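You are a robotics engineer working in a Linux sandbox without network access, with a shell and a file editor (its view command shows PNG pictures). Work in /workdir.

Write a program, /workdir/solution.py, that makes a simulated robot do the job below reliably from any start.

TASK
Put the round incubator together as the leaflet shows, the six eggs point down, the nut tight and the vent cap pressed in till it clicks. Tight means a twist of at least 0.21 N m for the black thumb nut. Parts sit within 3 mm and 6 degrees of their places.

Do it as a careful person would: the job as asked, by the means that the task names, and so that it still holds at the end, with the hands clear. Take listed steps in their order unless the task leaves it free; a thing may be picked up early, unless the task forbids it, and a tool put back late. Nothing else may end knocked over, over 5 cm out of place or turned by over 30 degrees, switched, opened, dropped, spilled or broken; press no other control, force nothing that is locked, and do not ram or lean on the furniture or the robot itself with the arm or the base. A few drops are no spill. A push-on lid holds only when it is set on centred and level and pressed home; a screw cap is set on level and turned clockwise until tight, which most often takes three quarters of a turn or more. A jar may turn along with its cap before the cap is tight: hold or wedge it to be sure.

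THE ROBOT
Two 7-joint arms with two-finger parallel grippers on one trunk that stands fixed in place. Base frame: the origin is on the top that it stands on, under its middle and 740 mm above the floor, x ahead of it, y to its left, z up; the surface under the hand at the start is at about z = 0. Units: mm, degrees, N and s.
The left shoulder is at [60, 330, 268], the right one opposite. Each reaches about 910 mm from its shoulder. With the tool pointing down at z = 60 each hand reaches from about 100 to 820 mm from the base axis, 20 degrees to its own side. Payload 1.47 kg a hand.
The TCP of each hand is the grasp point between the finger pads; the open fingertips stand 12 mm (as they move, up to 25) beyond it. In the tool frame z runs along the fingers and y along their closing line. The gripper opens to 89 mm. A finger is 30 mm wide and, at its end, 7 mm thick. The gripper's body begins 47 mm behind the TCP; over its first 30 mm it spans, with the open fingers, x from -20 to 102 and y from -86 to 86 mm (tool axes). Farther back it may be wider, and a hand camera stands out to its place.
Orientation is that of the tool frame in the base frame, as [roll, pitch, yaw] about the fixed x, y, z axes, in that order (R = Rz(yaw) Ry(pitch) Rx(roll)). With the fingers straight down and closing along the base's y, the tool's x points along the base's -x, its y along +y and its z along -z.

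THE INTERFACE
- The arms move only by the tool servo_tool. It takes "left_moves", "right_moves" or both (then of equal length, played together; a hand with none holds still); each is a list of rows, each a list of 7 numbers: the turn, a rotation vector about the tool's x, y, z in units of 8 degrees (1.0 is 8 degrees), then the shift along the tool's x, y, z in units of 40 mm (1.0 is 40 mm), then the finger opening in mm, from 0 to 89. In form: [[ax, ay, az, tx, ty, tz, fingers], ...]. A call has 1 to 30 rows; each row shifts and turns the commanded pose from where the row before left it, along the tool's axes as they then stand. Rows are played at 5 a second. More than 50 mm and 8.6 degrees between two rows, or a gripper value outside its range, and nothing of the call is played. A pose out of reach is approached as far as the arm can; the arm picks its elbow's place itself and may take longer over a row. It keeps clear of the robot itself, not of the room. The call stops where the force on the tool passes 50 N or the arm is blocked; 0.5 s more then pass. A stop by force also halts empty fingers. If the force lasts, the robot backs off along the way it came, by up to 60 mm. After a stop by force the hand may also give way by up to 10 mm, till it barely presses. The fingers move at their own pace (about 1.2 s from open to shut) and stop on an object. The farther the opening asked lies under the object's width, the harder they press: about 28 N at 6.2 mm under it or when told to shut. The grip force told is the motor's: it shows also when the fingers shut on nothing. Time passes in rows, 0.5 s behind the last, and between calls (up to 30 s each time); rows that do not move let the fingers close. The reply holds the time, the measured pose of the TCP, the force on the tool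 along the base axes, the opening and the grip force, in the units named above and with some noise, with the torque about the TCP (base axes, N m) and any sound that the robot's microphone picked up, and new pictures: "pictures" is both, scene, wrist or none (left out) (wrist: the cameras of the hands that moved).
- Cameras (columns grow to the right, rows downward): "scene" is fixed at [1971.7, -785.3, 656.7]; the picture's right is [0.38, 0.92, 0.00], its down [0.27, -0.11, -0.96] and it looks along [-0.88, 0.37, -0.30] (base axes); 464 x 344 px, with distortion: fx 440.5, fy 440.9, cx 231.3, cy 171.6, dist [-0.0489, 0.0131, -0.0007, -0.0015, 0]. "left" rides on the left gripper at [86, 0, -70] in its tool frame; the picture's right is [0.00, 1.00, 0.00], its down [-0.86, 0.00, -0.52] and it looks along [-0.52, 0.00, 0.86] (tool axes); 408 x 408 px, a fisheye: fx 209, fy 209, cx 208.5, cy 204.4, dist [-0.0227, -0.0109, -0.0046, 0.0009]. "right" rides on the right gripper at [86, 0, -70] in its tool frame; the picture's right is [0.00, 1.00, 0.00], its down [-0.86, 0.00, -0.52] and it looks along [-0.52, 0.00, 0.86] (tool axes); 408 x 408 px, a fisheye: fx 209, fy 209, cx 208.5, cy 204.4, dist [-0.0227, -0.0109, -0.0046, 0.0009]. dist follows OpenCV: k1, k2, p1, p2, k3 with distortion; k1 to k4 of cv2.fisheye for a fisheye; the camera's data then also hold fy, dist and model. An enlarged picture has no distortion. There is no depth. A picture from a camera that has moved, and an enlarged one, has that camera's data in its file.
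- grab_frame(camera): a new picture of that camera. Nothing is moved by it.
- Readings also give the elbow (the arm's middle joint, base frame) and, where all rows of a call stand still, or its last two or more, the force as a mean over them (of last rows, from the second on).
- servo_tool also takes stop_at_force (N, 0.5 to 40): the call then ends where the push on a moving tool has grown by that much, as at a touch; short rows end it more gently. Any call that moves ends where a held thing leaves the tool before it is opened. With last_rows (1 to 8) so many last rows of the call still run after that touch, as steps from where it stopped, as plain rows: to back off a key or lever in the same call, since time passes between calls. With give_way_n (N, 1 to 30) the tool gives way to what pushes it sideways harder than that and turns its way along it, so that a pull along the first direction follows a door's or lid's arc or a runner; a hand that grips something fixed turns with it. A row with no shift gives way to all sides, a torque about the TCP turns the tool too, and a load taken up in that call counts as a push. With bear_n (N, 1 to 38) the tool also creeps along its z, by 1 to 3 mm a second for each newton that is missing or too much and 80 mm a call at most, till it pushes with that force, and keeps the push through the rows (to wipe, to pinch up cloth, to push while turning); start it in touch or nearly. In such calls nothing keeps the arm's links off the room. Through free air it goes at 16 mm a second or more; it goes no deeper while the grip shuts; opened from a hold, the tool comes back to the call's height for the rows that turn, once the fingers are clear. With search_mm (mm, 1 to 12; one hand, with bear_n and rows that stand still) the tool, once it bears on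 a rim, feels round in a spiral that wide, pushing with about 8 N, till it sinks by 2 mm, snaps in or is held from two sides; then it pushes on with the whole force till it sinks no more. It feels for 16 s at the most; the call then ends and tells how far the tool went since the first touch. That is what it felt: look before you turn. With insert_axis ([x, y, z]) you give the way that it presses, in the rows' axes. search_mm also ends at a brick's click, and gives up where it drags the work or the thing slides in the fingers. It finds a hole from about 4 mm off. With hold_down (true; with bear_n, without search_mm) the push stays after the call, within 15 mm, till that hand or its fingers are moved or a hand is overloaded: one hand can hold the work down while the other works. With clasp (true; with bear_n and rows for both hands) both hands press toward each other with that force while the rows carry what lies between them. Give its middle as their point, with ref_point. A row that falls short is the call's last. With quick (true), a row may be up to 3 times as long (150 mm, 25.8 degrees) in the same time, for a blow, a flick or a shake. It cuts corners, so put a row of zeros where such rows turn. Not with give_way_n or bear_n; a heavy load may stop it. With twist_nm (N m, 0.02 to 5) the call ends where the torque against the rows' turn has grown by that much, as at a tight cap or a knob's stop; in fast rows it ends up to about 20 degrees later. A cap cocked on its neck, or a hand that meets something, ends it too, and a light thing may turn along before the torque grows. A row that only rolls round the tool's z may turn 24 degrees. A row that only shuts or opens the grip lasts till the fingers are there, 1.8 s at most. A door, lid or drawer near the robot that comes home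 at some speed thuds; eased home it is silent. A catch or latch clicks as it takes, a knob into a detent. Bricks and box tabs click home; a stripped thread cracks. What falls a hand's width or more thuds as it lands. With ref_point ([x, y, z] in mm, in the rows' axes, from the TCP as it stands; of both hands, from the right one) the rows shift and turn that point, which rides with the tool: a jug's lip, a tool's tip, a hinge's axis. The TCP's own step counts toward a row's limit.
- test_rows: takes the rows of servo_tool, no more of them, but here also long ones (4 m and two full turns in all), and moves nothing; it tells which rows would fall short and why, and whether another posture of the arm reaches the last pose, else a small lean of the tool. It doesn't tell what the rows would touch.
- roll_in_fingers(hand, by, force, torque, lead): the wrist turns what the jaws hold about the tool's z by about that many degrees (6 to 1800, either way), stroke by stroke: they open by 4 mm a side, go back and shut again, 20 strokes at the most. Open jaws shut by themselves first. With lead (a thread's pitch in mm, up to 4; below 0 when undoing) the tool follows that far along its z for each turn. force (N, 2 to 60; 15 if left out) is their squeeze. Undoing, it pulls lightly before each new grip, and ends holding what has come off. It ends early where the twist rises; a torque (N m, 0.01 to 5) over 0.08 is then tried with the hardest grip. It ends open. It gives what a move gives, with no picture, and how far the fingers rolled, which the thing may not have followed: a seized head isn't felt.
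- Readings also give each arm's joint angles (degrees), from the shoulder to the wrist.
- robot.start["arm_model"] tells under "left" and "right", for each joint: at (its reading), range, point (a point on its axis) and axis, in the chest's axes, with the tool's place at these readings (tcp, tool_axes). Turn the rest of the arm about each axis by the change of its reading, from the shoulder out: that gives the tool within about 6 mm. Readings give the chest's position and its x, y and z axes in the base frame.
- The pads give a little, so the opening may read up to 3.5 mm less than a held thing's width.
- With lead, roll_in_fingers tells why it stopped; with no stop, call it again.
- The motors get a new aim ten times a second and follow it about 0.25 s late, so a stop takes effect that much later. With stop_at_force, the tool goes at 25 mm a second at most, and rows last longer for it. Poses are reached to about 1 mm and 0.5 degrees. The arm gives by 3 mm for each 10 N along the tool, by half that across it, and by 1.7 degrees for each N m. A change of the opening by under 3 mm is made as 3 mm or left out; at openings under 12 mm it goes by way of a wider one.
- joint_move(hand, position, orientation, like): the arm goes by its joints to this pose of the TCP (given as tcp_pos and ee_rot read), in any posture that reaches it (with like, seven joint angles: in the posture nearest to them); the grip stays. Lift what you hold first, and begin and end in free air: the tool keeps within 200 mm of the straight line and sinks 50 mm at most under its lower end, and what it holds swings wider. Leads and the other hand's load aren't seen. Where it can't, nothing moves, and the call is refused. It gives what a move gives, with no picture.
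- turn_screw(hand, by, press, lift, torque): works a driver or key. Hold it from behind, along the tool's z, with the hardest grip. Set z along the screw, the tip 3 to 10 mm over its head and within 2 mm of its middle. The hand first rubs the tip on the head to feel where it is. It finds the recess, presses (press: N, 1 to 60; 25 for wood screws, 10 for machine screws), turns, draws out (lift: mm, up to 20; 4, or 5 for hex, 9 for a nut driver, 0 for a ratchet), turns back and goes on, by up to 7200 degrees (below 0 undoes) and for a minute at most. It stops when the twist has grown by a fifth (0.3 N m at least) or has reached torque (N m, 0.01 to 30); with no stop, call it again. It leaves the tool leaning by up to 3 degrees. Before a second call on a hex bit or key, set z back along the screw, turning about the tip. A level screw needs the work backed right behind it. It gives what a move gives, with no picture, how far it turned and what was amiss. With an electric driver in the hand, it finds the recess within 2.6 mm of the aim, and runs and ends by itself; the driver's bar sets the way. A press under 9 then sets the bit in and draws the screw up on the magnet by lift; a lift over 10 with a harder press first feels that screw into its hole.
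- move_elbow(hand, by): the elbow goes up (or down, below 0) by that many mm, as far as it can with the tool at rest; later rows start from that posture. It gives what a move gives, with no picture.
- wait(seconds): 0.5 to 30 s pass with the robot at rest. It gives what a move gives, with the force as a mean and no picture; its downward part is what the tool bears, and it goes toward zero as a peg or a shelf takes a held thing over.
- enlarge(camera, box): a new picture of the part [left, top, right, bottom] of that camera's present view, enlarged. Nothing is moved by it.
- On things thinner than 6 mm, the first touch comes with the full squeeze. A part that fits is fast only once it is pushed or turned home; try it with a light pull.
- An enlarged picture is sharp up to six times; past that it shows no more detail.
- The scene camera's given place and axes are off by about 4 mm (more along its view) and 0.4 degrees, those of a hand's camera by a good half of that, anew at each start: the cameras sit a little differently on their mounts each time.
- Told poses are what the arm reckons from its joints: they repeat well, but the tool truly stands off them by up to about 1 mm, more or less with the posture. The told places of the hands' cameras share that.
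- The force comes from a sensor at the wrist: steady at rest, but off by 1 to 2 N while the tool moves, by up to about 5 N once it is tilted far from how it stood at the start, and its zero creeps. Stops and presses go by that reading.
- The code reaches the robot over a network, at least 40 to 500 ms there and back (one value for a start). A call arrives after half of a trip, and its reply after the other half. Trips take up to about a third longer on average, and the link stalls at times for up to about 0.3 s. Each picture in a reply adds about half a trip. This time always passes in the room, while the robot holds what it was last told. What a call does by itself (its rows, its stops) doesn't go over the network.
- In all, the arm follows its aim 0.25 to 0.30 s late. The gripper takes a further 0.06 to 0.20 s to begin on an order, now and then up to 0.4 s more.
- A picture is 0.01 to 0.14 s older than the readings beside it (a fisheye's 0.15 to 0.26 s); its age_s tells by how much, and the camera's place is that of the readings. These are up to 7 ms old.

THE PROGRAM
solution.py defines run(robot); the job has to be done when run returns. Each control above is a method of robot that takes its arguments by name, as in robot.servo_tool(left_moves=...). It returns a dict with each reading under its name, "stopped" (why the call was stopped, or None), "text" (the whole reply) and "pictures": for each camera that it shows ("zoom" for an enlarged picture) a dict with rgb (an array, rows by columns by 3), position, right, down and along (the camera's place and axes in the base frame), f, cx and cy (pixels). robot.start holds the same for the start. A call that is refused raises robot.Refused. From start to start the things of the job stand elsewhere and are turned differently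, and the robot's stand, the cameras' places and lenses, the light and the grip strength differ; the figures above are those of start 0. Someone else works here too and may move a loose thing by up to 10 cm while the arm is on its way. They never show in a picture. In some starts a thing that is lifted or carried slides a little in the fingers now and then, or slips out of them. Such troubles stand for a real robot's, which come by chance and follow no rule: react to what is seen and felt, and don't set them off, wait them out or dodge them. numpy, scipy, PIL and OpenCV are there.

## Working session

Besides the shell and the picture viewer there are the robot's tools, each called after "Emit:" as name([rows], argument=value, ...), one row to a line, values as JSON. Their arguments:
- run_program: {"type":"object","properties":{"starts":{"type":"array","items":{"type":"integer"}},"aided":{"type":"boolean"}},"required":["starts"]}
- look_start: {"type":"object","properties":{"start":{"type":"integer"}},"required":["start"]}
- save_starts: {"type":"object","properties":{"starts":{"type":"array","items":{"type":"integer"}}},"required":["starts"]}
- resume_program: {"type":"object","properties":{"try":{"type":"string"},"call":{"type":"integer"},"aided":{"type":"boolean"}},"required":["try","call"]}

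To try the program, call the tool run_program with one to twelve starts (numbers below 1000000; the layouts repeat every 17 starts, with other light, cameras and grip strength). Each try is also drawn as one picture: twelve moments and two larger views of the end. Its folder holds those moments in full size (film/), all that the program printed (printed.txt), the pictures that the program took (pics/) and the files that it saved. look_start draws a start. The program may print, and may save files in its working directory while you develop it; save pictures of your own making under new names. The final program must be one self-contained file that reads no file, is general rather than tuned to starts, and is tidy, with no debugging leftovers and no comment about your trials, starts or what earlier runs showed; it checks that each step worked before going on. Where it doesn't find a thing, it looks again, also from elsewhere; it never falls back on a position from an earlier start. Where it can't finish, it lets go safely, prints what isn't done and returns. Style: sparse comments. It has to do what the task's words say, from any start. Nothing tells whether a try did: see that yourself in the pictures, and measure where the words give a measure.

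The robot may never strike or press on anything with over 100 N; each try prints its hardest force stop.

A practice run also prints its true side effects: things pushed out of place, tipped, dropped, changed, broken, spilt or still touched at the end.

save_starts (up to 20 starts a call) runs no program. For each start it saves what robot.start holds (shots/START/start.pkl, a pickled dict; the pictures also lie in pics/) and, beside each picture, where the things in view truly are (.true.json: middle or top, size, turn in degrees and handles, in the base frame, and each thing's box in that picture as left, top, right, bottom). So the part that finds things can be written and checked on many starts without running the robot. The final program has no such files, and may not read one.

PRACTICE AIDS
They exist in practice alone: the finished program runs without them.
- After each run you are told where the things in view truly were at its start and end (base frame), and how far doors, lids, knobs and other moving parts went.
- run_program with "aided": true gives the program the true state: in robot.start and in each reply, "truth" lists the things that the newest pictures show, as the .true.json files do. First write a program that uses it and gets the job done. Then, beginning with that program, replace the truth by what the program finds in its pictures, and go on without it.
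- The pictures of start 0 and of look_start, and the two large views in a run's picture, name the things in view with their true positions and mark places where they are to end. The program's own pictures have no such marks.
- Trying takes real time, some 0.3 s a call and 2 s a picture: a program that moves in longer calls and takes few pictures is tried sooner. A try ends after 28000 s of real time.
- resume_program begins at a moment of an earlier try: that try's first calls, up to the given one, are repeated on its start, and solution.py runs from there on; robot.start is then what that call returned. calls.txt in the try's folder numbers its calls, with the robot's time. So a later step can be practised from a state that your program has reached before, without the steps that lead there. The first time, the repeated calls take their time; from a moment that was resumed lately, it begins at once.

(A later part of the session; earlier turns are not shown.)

```bash
cd /workdir; cat src/90_job.py; cat dev/dbg.py dev/build.sh
```

```text
# ---------------------------------------------------------------- the job

OUTLOOKS = ((20, 310, 0), (62, 295, 0), (50, 400, 0), (35, 520, 15), (26, 640, 35), PARKED)


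class Job:
    def __init__(self, robot):
        self.rig = Rig(robot)
        self.bench = Bench(self.rig)
        self.parked = set()
        self.load = None            # the working hand and the thing that it holds
        self.held = None            # that thing's pose in the tool frame
        self.missed = None          # a hand and a thing that it did not find in its place

    # Getting about with empty hands

    def rise(self, hand):
        rig, tool, obstacles = self.rig, self.rig.tool(hand), self.bench.obstacles(hand)
        if tool[2, 3] < 100:
            rig.go(hand, max((upward(tool, 60), backward(tool, 60)),
                             key=lambda end: obstacles.tool_room(gripper_balls(rig.opening[hand]), end)), within=12)
            tool = rig.tool(hand)
        if tool[2, 3] < HIGH - 15:
            way = way_up(rig.arms[hand], obstacles, rig.joints(hand), tool, rig.opening[hand])
            rig.go(hand, way[0] if way and self.bench.things else upward(tool, HIGH - tool[2, 3]), within=12)

    def park(self, hand):
        if hand not in self.parked:
            self.rise(hand)
            target = outlook(self.rig.arms[hand], *PARKED)
            self.rig.swing(hand, target, self.rig.arms[hand].posture(target))
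            self.parked.add(hand)

    def arrive(self, hand, entry, joints):
        self.park(HANDS[hand == "left"])
        self.rise(hand)
        self.parked.discard(hand)
        self.rig.swing(hand, entry, joints)

    def approach(self, hand, hover, entry, opening, onward=()):
        """Goes to a pose over the table, straight if it is near and else by the entry, provided that it can go onward."""
        rig, obstacles = self.rig, self.bench.obstacles(hand)
        path = spaced([rig.tool(hand), hover], 12)
        if (hand in self.parked or len(path) > 16 or obstacles.tool_room(gripper_balls(opening), path).min() < 8
                or passable(rig.arms[hand], obstacles, rig.joints(hand), path) is None):
            self.arrive(hand, *entry)
        if not rig.can_follow(hand, [hover, *onward]):
            raise Trouble(f"the {hand} arm cannot go the planned way")
        rig.opening[hand] = opening
        rig.go(hand, hover)

    def make_room(self):
        for hand in HANDS:
            self.rise(hand)
        for hand in ("right", "left", "right"):
            with suppress(Trouble):
                self.park(hand)
        if len(self.parked) < 2:
            raise Trouble("the arms could not be parked")

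    # Looking

    def survey(self):
        pictures = []
        for hand, view in product(HANDS, OUTLOOKS):
            target = outlook(self.rig.arms[hand], *view)
            self.arrive(hand, target, self.rig.arms[hand].posture(target))
            self.rig.grip(hand, 89)
            pictures.append(self.rig.frame(hand))
        return pictures

    def calibrate(self, hand):
        """Finds how the camera sits on the hand, from three sides of the base."""
        rig, base, arm = self.rig, self.bench.base, self.rig.arms[hand]
        ahead, obstacles, pictures = bearing(base.pose[:3, 3] - arm.shoulder), self.bench.obstacles(hand), []
        for side in (-105, 0, 105):
            for lean, height in product((0, 12, 24), (140, 180)):
                hover = (shift(*base.middle) @ turn(*polar(lean, ahead - 90)) @ pointing_down(ahead + side)
                         @ shift(-20, 0, -height))
                if obstacles.tool_room(gripper_balls(89), hover) < 15 or strain(arm, hover[None])[0] > 25:
                    continue
                joints = arm.posture(hover)
                entry = joints is not None and way_up(arm, obstacles, joints, hover, 89)
                if entry:
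                    self.approach(hand, hover, entry, 89)
                    pictures += [rig.frame(hand), rig.zoom(hand, apply(base.pose, (0, 0, 30)), 75)]
                    break
        if len(pictures) < 4:
            raise Trouble(f"the {hand} hand cannot look at the base")
        loose = freedoms(4, 4, yaw=3)
        fit(base, pictures, loose, (10, 7, 5, 3, 2), "teal", calibrate=True)
        if fit(base, pictures, loose, (1.5, 1, 0.7, 0.7), calibrate=True) < 0.5:
            raise Trouble("the base is not where it was seen")

    def get_bearings(self):
        self.make_room()
        pictures = self.survey()
        self.bench.take_stock(pictures)
        if not self.bench.named("base"):
            raise Trouble("the base was not found")
        for hand in HANDS[::-1]:
            self.calibrate(hand)
        self.bench.base.seat = np.eye(4)
        self.bench.refine(pictures)

    def close_up(self, hand, thing):
        picture = self.rig.zoom(hand, thing.middle, thing.kind.radius + 26)
        picture.blockers = self.bench.blockers(thing)
        return picture

    def locate(self, hand, thing):
        """Measures a loose thing from nearby."""
        trial = copy(thing)
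        if examine(trial, [self.close_up(hand, thing)], *self.bench.level_of(thing)) < 0.45:
            self.missed = hand, thing
            raise Trouble(f"the {thing.name} is no longer in its place")
        thing.pose = trial.pose

    def find_again(self, hand, thing):
        """Looks for a thing that is not where it was, first around the hand, then all over the table."""
        bench = self.bench
        others = [other for other in bench.things if other is not thing]
        self.rise(hand)
        view = self.rig.frame(hand).without(bench.stand)
        for score, place in spots(thing.name, [view], bench.table, others, thing.pose[:3, 3] * (1, 1, 0), 190, 3):
            trial = Thing(thing.name, shift(*place))
            if score > 0.4 and match(trial, [view], turned=True) > 0.3:
                if examine(trial, [self.close_up(hand, trial)], *bench.level_of(trial)) > 0.4:
                    thing.pose, thing.refused = trial.pose, []
                    return
        bench.take_stock(self.survey())

    def check_base(self, hand):
        """Measures anew where the base stands, by the topmost of its large parts."""
        reference = self.bench.mounted("base", "carousel", "dome")[-1]
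        picture = self.close_up(hand, reference)
        for thing in self.load[1:] if self.load else ():
            picture.hide(apply(thing.pose, [p + (x, y, 0) for x, y, _, r, *heights, _ in thing.kind.solids for z in heights
                                            for p in polar(r, range(0, 360, 15), z)]), 2)
        trial, freedom = copy(reference), freedoms(2, 2, yaw=bool(reference.kind.turns))
        met = fit(trial, [picture], freedom, (3, 2, 1.5, 1, 0.7))
        if met < 0.45:
            met = match(trial, [picture], 15)
        if met < 0.35:
            raise Trouble("the base has moved")
        self.bench.follow(trial)

    def check_hold(self):
        """Measures how the thing sits between the fingers."""
        hand, thing = self.load
        tool = self.rig.tool(hand)
        thing.pose = tool @ self.held
        picture = self.close_up(hand, thing)
        pivot = thing.middle - thing.pose[:3, 3]
        steady, slid = copy(thing), copy(thing)
        yaw = 2 * bool(thing.kind.turns)
        steady_met = fit(steady, [picture], freedoms(1, 0.5, 0.1, yaw=yaw, axes=tool))
        best_pose(slid, [picture], around(thing.pose, 10, 1, (0,), tool @ turn(x=90)))
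        slid_met = fit(slid, [picture], freedoms(3, 0.5, 3, 0, 6, yaw, tool, pivot), (3, 2.5, 2, 1.5, 1, 0.7, 0.7))
        if max(steady_met, slid_met) < 0.3:
            raise Trouble(f"the {thing.name} is not in the fingers")
        thing.pose = (slid if slid_met > steady_met + 0.06 else steady).pose
        self.held = inverse(tool) @ thing.pose
        return steady_met, slid_met, inverse(tool) @ steady.pose, inverse(tool) @ slid.pose

    def inspect(self, hand, thing):
        """Makes sure that a thing that was let go sits in its place."""
        trial = copy(thing)
        freedom = freedoms(2, 2, 1, 5, 5, pivot=thing.kind.middle)
        met = fit(trial, [self.close_up(hand, thing)], freedom, (3, 2, 1.5, 1, 0.7, 0.7))
        return met, trial.pose

    # Handling

    def take(self, plan):
        """Grips the plan's thing; gives False where it does not lie as the plan assumed."""
        rig, thing, hand, kind = self.rig, plan.thing, plan.hand, plan.thing.kind
        grip = thing.pose @ plan.grasp
        thing.refused.append((hand, grip))
        self.approach(hand, backward(grip, BACK_OFF), plan.entry, kind.opening, [grip, *plan.path, plan.goal @ plan.grasp])
        self.locate(hand, thing)
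        if differ(grip, thing.pose @ plan.grasp, 5, 8):
            thing.refused.pop()
            return False
        grip = thing.pose @ plan.grasp
        rig.go(hand, backward(grip, BACK_OFF - 25))
        rig.move(hand, grip, stride=5, stop_at_force=5)
        self.locate(hand, thing)
        if differ(rig.tool(hand), thing.pose @ plan.grasp, 3.5, 10):
            raise Trouble(f"the fingers did not get around the {thing.name}")
        self.load, self.held = (hand, thing), inverse(rig.tool(hand)) @ thing.pose
        self.held[1, 3] -= apply(self.held, kind.middle)[1]
        if abs(rig.grip(hand, kind.width - kind.squeeze) - kind.width + 0.5) > 3 or not rig.gripping(hand):
            self.let_go()
            raise Trouble(f"the fingers did not close on the {thing.name}")
        return True

    def lower(self, goal, lead):
        """Sets the held thing down at the goal; gives how much too high it stays."""
        (hand, thing), rig = self.load, self.rig
        target, force = goal @ inverse(self.held), 3 if thing.name == "egg" else 5
        rig.go(hand, upward(target, rig.tool(hand)[2, 3] - target[2, 3]), within=1.5)
        if not rig.move(hand, upward(target, lead + 4), stride=5, stop_at_force=force)["stopped"]:
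            rig.go(hand, upward(target, lead + 4), within=0.5)
            rig.move(hand, upward(target, -4), stride=3, stop_at_force=force)
        if not rig.gripping(hand):
            raise Trouble(f"the {thing.name} slipped out")
        thing.pose = rig.tool(hand) @ self.held
        return thing.pose[2, 3] - goal[2, 3]

    def let_go(self):
        hand, thing = self.load
        self.rig.grip(hand, thing.kind.width + 9)
        self.load = None

    def deliver(self, plan):
        rig, bench, thing, hand = self.rig, self.bench, plan.thing, plan.hand
        path, probes = plan.path, [(0, 0), (0, 0), (1.6, 0), (-1.6, 0), (0, 1.6), (0, -1.6)]
        for _ in range(len(probes) + 3):
            seat = inverse(bench.base.pose) @ plan.goal
            rig.go(hand, *path, stride=30)
            self.check_hold()
            if plan.final:
                self.check_base(hand)
            goal = bench.base.pose @ seat if plan.final else plan.goal
            if differ(plan.goal @ plan.grasp, goal @ inverse(self.held), 6, 6):
                plan = bench.plan_onward(hand, thing, AIMS if plan.final else AIMS[1:])
                path = plan.path
                continue
            aside = polar(probes[0][0], heading_of(rig.tool(hand))) + polar(probes[0][1], heading_of(rig.tool(hand)) + 90)
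            plan.goal, path = goal, [rig.tool(hand)]
            if self.lower(shift(*aside) @ goal, thing.kind.lead if plan.final else 2) < (2 if plan.final else 5):
                break
            path.insert(0, upward(rig.tool(hand), path[0][2, 3] - rig.tool(hand)[2, 3]))
            probes = probes[1:] + probes[:1]
        else:
            raise Trouble(f"the {thing.name} did not go in")
        self.let_go()
        thing.pose, thing.seat, thing.refused = goal, seat if plan.final else None, []
        rig.go(hand, upward(rig.tool(hand), BACK_OFF))
        if plan.final:
            self.inspect(hand, thing)

    def recover(self):
        """Sets down what is still held, and looks for what went missing."""
        if self.load:
            (hand, thing), rig = self.load, self.rig
            thing.pose = rig.tool(hand) @ self.held
            with suppress(Trouble):
                if rig.gripping(hand):
                    self.deliver(self.bench.plan_onward(hand, thing, AIMS[1:]))
            if self.load:
                if rig.gripping(hand):
                    rig.move(hand, upward(rig.tool(hand), -rig.tool(hand)[2, 3]), stride=5, stop_at_force=3)
                self.missed = self.load
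                self.let_go()
        if self.missed:
            missed, self.missed = self.missed, None
            self.find_again(*missed)

    # The steps

    def mount(self, name):
        """Makes one move towards having all parts of a kind in their places; gives whether they are."""
        loose = [thing for thing in self.bench.named(name) if thing.seat is None]
        if loose:
            plan = self.bench.plan(loose)
            if self.take(plan):
                self.deliver(plan)
        else:
            self.bench.take_stock(self.survey())
        return len(self.bench.mounted(name)) == COUNTS[name]

    def hover_over(self, thing, height, opening):
        """Brings the handier hand upright over a mounted thing; gives it and its pose at a height in that thing's frame."""
        choices = []
        for (hand, arm), side in product(self.rig.arms.items(), (-30, 0, -60, 30, -90, 60)):
            tool = shift(*apply(thing.pose, (0, 0, height))) @ pointing_down(bearing(thing.pose[:3, 3] - arm.shoulder) + side)
            choices.append((strain(arm, tool[None])[0] + 2 * (hand in self.parked), hand, tool))
        for _, hand, tool in sorted(choices, key=lambda choice: choice[0]):
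            approach = way_in(self.rig.arms[hand], self.bench.obstacles(hand), tool, opening)
            if approach:
                self.approach(hand, upward(tool, 45), approach[1], opening, [tool])
                self.check_base(hand)
                return hand, shift(*apply(thing.pose, (0, 0, height))) @ pose(tool[:3, :3])
        raise Trouble(f"no hand can get over the {thing.name}")

    def tighten(self, name):
        rig, (nut,) = self.rig, self.bench.mounted(name)
        kind = nut.kind
        hand, grip = self.hover_over(nut, kind.tips[0] + fingertip(kind.width), kind.width + 12)
        if rig.move(hand, grip, stride=5, stop_at_force=5)["stopped"]:
            raise Trouble("the fingers did not get around the nut")
        for _ in range(8):
            reply = rig.call("roll_in_fingers", hand=hand, by=720, force=20, torque=0.28, lead=1.0)
            if reply["stopped"] and grip[2, 3] - rig.tool(hand)[2, 3] > 4:
                break
        else:
            raise Trouble("the nut does not run down")
        nut.seat = shift(z=-6) @ nut.seat
        nut.pose = shift(z=-6) @ nut.pose
        rig.grip(hand, 0)
        twists = []
        for _ in range(12):
            rig.move(hand, rig.tool(hand) @ turn(z=6), twirl=1.6)
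            twists.append(rig.read(hand, "ft_torque")[2])
            if len(twists) >= 5 and np.sort(twists)[-2] > 0.32:
                break
        rig.grip(hand, kind.width + 12)
        rig.go(hand, upward(rig.tool(hand), BACK_OFF))
        return twists

    def press_home(self, name):
        rig, (cap,) = self.rig, self.bench.mounted(name)
        hand, top = self.hover_over(cap, 26 + fingertip(0), 0)
        rig.go(hand, upward(top, 12), within=0.6)
        rest = rig.read(hand, "wrist_force")
        rig.move(hand, upward(top, -5), stride=3, stop_at_force=4)
        heard = None
        for _ in range(14):
            force = rig.read(hand, "wrist_force") - rest
            if heard or force[2] > 44:
                break
            step = np.r_[0.12 * force[:2], -2.5]
            rows = [[0.0] * 3 + (rig.tool(hand)[:3, :3].T @ step / 120).tolist() + [0.0]] * 3
            heard = rig.call("servo_tool", **{f"{hand}_moves": rows}).get("heard")
        rig.move(hand, upward(rig.tool(hand), 80))
        if not heard:
            raise Trouble("the cap did not click")
        return True

    def persist(self, tries, action, *arguments):
        """Repeats an action until it is done, and recovers from what goes wrong on the way."""
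        for _ in range(tries):
            try:
                self.recover()
                if action(*arguments):
                    return True
            except Trouble as trouble:
                print(trouble)
        return False

    def assemble(self):
        """Takes the leaflet's steps in order; gives those that are not done."""
        steps = [("find the base", 3, lambda _: self.get_bearings() or True, "base"),
                 ("put the pots in", 20, self.mount, "pot"),
                 ("put the carousel on", 10, self.mount, "carousel"),
                 ("put the nut on", 10, self.mount, "nut"),
                 ("tighten the nut", 3, self.tighten, "nut"),
                 ("put the eggs in", 36, self.mount, "egg"),
                 ("put the dome on", 10, self.mount, "dome"),
                 ("put the cap in", 10, self.mount, "cap"),
                 ("press the cap home", 3, self.press_home, "cap")]
        while steps and self.persist(*steps[0][1:]):
            steps.pop(0)
        return [step[0] for step in steps]


def run(robot):
    job = Job(robot)
    undone = job.assemble()
    job.missed = None
    for action in (job.recover, job.make_room):
        with suppress(Trouble):
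            action()
    print("Not done: " + "; ".join(undone) if undone else "The incubator is put together.")


# ---- practice-only logging
import pickle as _pk, time as _time, traceback as _tb
np.set_printoptions(precision=2, suppress=True, linewidth=220, legacy='1.25')
_LOG = open('log.txt', 'w'); _S = dict(n=0, truth={}, t=0, pic=0)
def _log(*a): print(f"{_S['t']:6.1f} #{_S['n']}", *a, file=_LOG, flush=True)
def _ps(m): return f"{m[:3,3].round(1)} tilt {tilt_of(m):.1f} yaw {bearing(m[:,0]):.1f}"
def _wrap(cls, name, after):
    old = getattr(cls, name)
    def new(self, *a, **k):
        try: r = old(self, *a, **k)
        except Trouble as e:
            if not hasattr(e, 'logged'): _log('!!', name, e)
            e.logged = 1; raise
        after(self, r, *a, **k); return r
    setattr(cls, name, new)
def _call(self, r, control, **k):
    _S['n'] += 1; _S['t'] = r.get('t', _S['t'])
    if r.get('stopped') or r.get('heard'): _log('   ', control, {x: y for x, y in k.items() if 'moves' not in x}, 'stopped:', str(r.get('stopped')).split('; the commanded')[0].replace('the force on the tool changed by as much as was asked', 'touch'), 'heard:', r.get('heard'))
    if 'fall short' in r.get('text', ''): _log('    test', r['text'][:200])
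    for cam, p in (r.get('pictures') or {}).items():
        _S['pic'] += 1
        d = dict(p, hand=k.get('camera'), name=f"{_S['n']:04d}", state={x: y for x, y in self.readings.items() if x not in ('pictures', 'text', 'arm_model')})
        _pk.dump(d, open(f"p{_S['n']:04d}.pkl", 'wb'))
    for t in r.get('truth') or ():
        seen = _S['truth'].setdefault(t['name'], [])
        key = (np.array(t['centre']), t['tilt'])
        if not any(norm(key[0] - c) < 2.5 and abs(key[1] - a) < 2 for c, a in seen):
            if _S['pic'] > 12: _log('      truth', t['name'], t['centre'], 'tilt', t['tilt'], 'yaw', t['yaw'])
            seen.append(key)
_wrap(Rig, 'call', _call)
_fit = fit
def fit(thing, pictures, *a, **k):
    m = _fit(thing, pictures, *a, **k); _S['met'] = m; return m
_examine = examine
def examine(thing, pictures, *a):
    before = thing.pose; m = _examine(thing, pictures, *a)
    if len(pictures) < 4: _log('  examine', thing.name, round(m, 2), _ps(thing.pose), 'moved', (thing.pose - before)[:3, 3])
    return m
_wrap(Bench, 'take_stock', lambda s, r, *a: _log('stock', [(t.name, t.pose[:2, 3].round().tolist(), round(tilt_of(t.pose))) for t in s.things], s.stand and _ps(s.stand.pose)))
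_wrap(Bench, 'plan', lambda s, p, *a: _log('PLAN', p.thing.name, p.hand, _ps(p.thing.pose), 'lean', round(float(lean_of(p.thing.pose @ p.grasp))), 'heading', round(heading_of(p.thing.pose @ p.grasp)), '->', _ps(p.goal), 'final' if p.final else 'relay'))
_wrap(Job, 'calibrate', lambda s, r, h: _log('calibrate', h, round(_S['met'], 2), s.rig.eyes[h].mount, _ps(s.bench.base.pose)))
_wrap(Job, 'take', lambda s, r, p: _log('  take', r, s.rig.width(p.hand), s.rig.read(p.hand, 'grip_force')))
_wrap(Job, 'check_base', lambda s, r, *a: _log('  base', round(_S['met'], 2), _ps(s.bench.base.pose)))
_hold = Job.check_hold
def _check_hold(s):
    hand, thing = s.load; before = s.held; r = _hold(s)
    d = lambda m: np.r_[apply(m, thing.kind.middle) - apply(before, thing.kind.middle), rotation_vector(m @ inverse(before))]
    _log('  hold', round(r[0], 2), d(r[2]), round(r[1], 2), d(r[3]), 'width', s.rig.width(hand)); return r
Job.check_hold = _check_hold
_wrap(Job, 'lower', lambda s, r, g, *a: _log('  lower', round(r, 1), (s.load[1].pose - g)[:2, 3], s.rig.read(s.load[0], 'wrist_force')))
_wrap(Job, 'inspect', lambda s, r, h, t: _log('  inspect', round(r[0], 2), (r[1] - t.pose)[:3, 3], 'tilt', round(tilt_of(r[1]), 1)))
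_wrap(Job, 'tighten', lambda s, r, *a: _log('  tighten', np.array(r)))
_wrap(Job, 'press_home', lambda s, r, *a: _log('  pressed'))
_wrap(Job, 'find_again', lambda s, r, h, t: _log('  find_again', t.name, _ps(t.pose)))
_wrap(Job, 'mount', lambda *a: 0)
_wrap(Job, 'recover', lambda *a: 0)
_wrap(Bench, 'plan_onward', lambda s, p, *a: _log('  ONWARD', _ps(p.goal), 'final' if p.final else 'relay'))
_cu = Job.close_up
def _close_up(s, hand, thing):
    p = _cu(s, hand, thing)
    _pk.dump(dict(name=thing.name, pose=thing.pose, why=_tb.extract_stack()[-2].name, things=[(t.name, t.pose, t.seat) for t in s.bench.things], mount=s.rig.eyes[hand].mount), open(f"c{_S['n']:04d}.pkl", 'wb'))
    return p
Job.close_up = _close_up
_run = run
def run(robot):
    _pk.dump(dict(robot.start), open('start.pkl', 'wb'))
    t0 = _time.time()
    try: _run(robot)
    except Exception: _log(_tb.format_exc()); print(_tb.format_exc()[-300:])
    _log('END real', round(_time.time() - t0))
_wrap(Bench, 'refine', lambda s, r, *a: _log('refined', [(t.name, t.pose[:2, 3].round().tolist(), round(tilt_of(t.pose))) for t in s.things], s.stand and _ps(s.stand.pose)))
#!/bin/bash
# usage: build.sh [extra files]  -> solution.py
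cd /workdir; cat src/[1-9]*.py "$@" > solution.py
```

```bash
cd /workdir; cat dev/rp.py dev/ed.py dev/a6.py dev/a2.py; ls runs | tail -30; ls dev
```

```text
"""replay helpers for runs with dbg logging"""
from pics import *
import re,sys
class Run:
    def __init__(s,d):
        s.d=d if d.startswith('/') else '/workdir/runs/'+d
        s.start=pickle.load(open(s.d+'/start.pkl','rb')); s.arms={h:Arm(s.start['arm_model'][h],s.start) for h in HANDS}
        s.eyes={h:Eye() for h in('left','right','scene')}; s.log=open(s.d+'/log.txt').read()
        for h,m in re.findall(r'calibrate (\w+) [\d.]+ \[([^\]]*)\]',s.log): s.eyes[h].mount=np.array(m.split(),float)
        s.nums=sorted(int(f[-8:-4]) for f in glob.glob(s.d+'/p[0-9]*.pkl'))
        for n in s.nums[:12]:
            p=s.pic(n)
            if p.wide: p.learn_cast()
    def raw(s,n): return pickle.load(open(f'{s.d}/p{n:04d}.pkl','rb'))
    def pic(s,n):
        v=s.raw(n); st=v['state']; h=v['hand']
        if v.get('dist') is not None: return mkpic(v,s.eyes,s.arms)
        p=Picture(v,s.eyes[h],tool_of(st,h)); p.name=v['name']; p.hide_gripper(tool_of(st,h),st[h+'_gripper_width']); return p
    def truth(s,n,name=None): return [t for t in s.raw(n)['state'].get('truth',[]) if name is None or name in t['name']]
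def ctx(R,n):
    c=pickle.load(open(f'{R.d}/c{n:04d}.pkl','rb')); c['things']=[Thing(a,b,s) for a,b,s in c['things']]; return c
def cases(R):
    out=[]
    for f in sorted(glob.glob(R.d+'/c[0-9]*.pkl')):
        n=int(f[-8:-4]); c=ctx(R,n); c['n']=n; out.append(c)
    return out
NAMES={v:k for k,v in SHORT.items()}
def true_thing(R,n,name,near):
    L=[t for t in R.truth(n) if t['name']==NAMES[name]]
    if not L: return None
    t=min(L,key=lambda t:norm(np.array(t['centre'])-near[:3,3])); c=np.array(t['centre'],float)
    h={'pot':12.5,'egg':27.2,'carousel':17,'nut':9,'dome':47.5,'cap':13,'base':46}[name]
    if name=='base': return Thing(name,shift(*(c[:2]-polar(8,t['yaw']-90)[:2]))@turn(z=t['yaw']-90)),t
    return Thing(name,shift(*c)@turn(z=t['yaw'])@shift(z=-h)),t
def sheet(items,cols=4,size=480,out='/tmp/a.png'):
    ims=[]
    for p,things,label in items:
        im=overlay(p,things); cv2.putText(im,label,(8,30),0,1.0,(0,255,0),2); ims.append(im)
    grid(ims,cols,size,out)
def sub(f,a,b,n=1):
    f='/workdir/'+f; s=open(f).read(); assert s.count(a)>=1,(f,a); open(f,'w').write(s.replace(a,b) if n==0 else s.replace(a,b,n))
def cut(f,a,b,new):
    f='/workdir/'+f; s=open(f).read(); i=s.index(a); j=s.index(b,i) if b else len(s); open(f,'w').write(s[:i]+new+s[j:])
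from rp import *
items=[]
def cpic(R,c):
    p=R.pic(c['n']); p.eye=Eye(c['mount'],p.eye.casts); t=min([x for x in c['things'] if x.name==c['name']],key=lambda x:norm(x.pose[:3,3]-c['pose'][:3,3]))
    b=Bench(None); b.things=c['things']; t.pose=c['pose']; p.blockers=b.blockers(t); return p,t
if __name__=='__main__':
  for d,ns in (('020_start0',(101,139,192,200,215,224,246,283,311,320,430,437)),):
    R=Run(d)
    for n in ns:
        if n==101: p=R.pic(102); t=Thing('base',shift(369.2,-61.8)@turn(z=-90.3)); c=dict(name='base',why='cal')
        else: c=ctx(R,n); c['n']=n; p,t=cpic(R,c)
        m=fit(t,[p],freedoms(2,2,1,yaw=1),(3,2,1.5,1,.7))
        items.append((p,[t],f"{d[-1]} {n} {c['name']} {m:.2f}"))
  sheet(items,4,500)
from rp import *
from scipy.optimize import least_squares
def scan(p,P,r,z,angles,reach=2.0,c=(0,0)):
    marks=np.c_[polar(r,angles,z)+(*c,0),polar(1,angles+90)]
    px,nr=drawn(marks,P,p); off,found,_=nearest_edges(p,px,nr,reach*p.scale(P[:3,3]),None)
    px2=p.project(apply(P,polar(r+1,angles,z)+(*c,0))); k=((px2-px)*nr).sum(1)
    return np.where(found,r+off/k,np.nan)
def harm(r,angles,n=2):
    a=np.radians(angles); A=np.array([1+0*a]+[f(k*a) for k in range(1,n+1) for f in(np.cos,np.sin)]).T; ok=np.isfinite(r)
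    s=least_squares(lambda v:A[ok]@v-r[ok],np.r_[np.nanmedian(r),np.zeros(2*n)],loss='cauchy',f_scale=.15); return s.x,np.median(abs(s.fun))
if __name__=='__main__':
  for d,a,b in (('017_start4',67,73),('017_start8',68,74),('017_start8',91,97)):
    R=Run(d)
    for n in (a,b):
        p=R.pic(n); T=min(R.truth(n,'pot'),key=lambda t:norm(np.array(t['centre'])-p.tool[:3,3]))
        t=Thing('pot',shift(*T['centre'])@shift(z=-12.5)@turn(z=heading_of(p.tool)))
        t.pose[2,3]=0 if n==a else p.tool[2,3]-34.7
        fit(t,[p],freedoms(3,3),(3,2,1.5,1,.7,.7)); ang=np.arange(0,360,3.)
        print(d,n,t.pose[:3,3],'in tool',(inverse(p.tool)@t.pose)[:3,3])
        for r,z,an in((20.85,25,ang),(17.85,25,ang)):
            print('   ',r,z,*harm(scan(p,t.pose,r,z,an,1.2),an))
        an=np.arange(-50,51,10.); print('    bottom',scan(p,t.pose,20.85,0,an))
013_start6
015_start0
015_start1
015_start10
015_start11
015_start12
015_start2
015_start3
015_start5
015_start6
015_start7
015_start8
015_start9
016_start13
016_start14
016_start15
016_start16
016_start4
017_start4
017_start8
018_start8
019_start8
020_start0
020_start12
020_start2
020_start3
020_start4
020_start8
021_start2
022_start2
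a1.py
a2.py
a3.py
a4.py
a5.py
a6.py
build.sh
c1.py
data.py
dbg.py
e1.py
e10.py
e11.py
e2.py
e3.py
e4.py
e5.py
e6.py
e7.py
e8.py
e9.py
ed.py
explib.py
lib.py
m1.py
m2.py
m3.py
m4.py
m5.py
meas.py
mont.py
pics.py
rp.py
t1.py
t10.py
t2.py
t3.py
t4.py
t5.py
t6.py
t7.py
t8.py
t9.py
```

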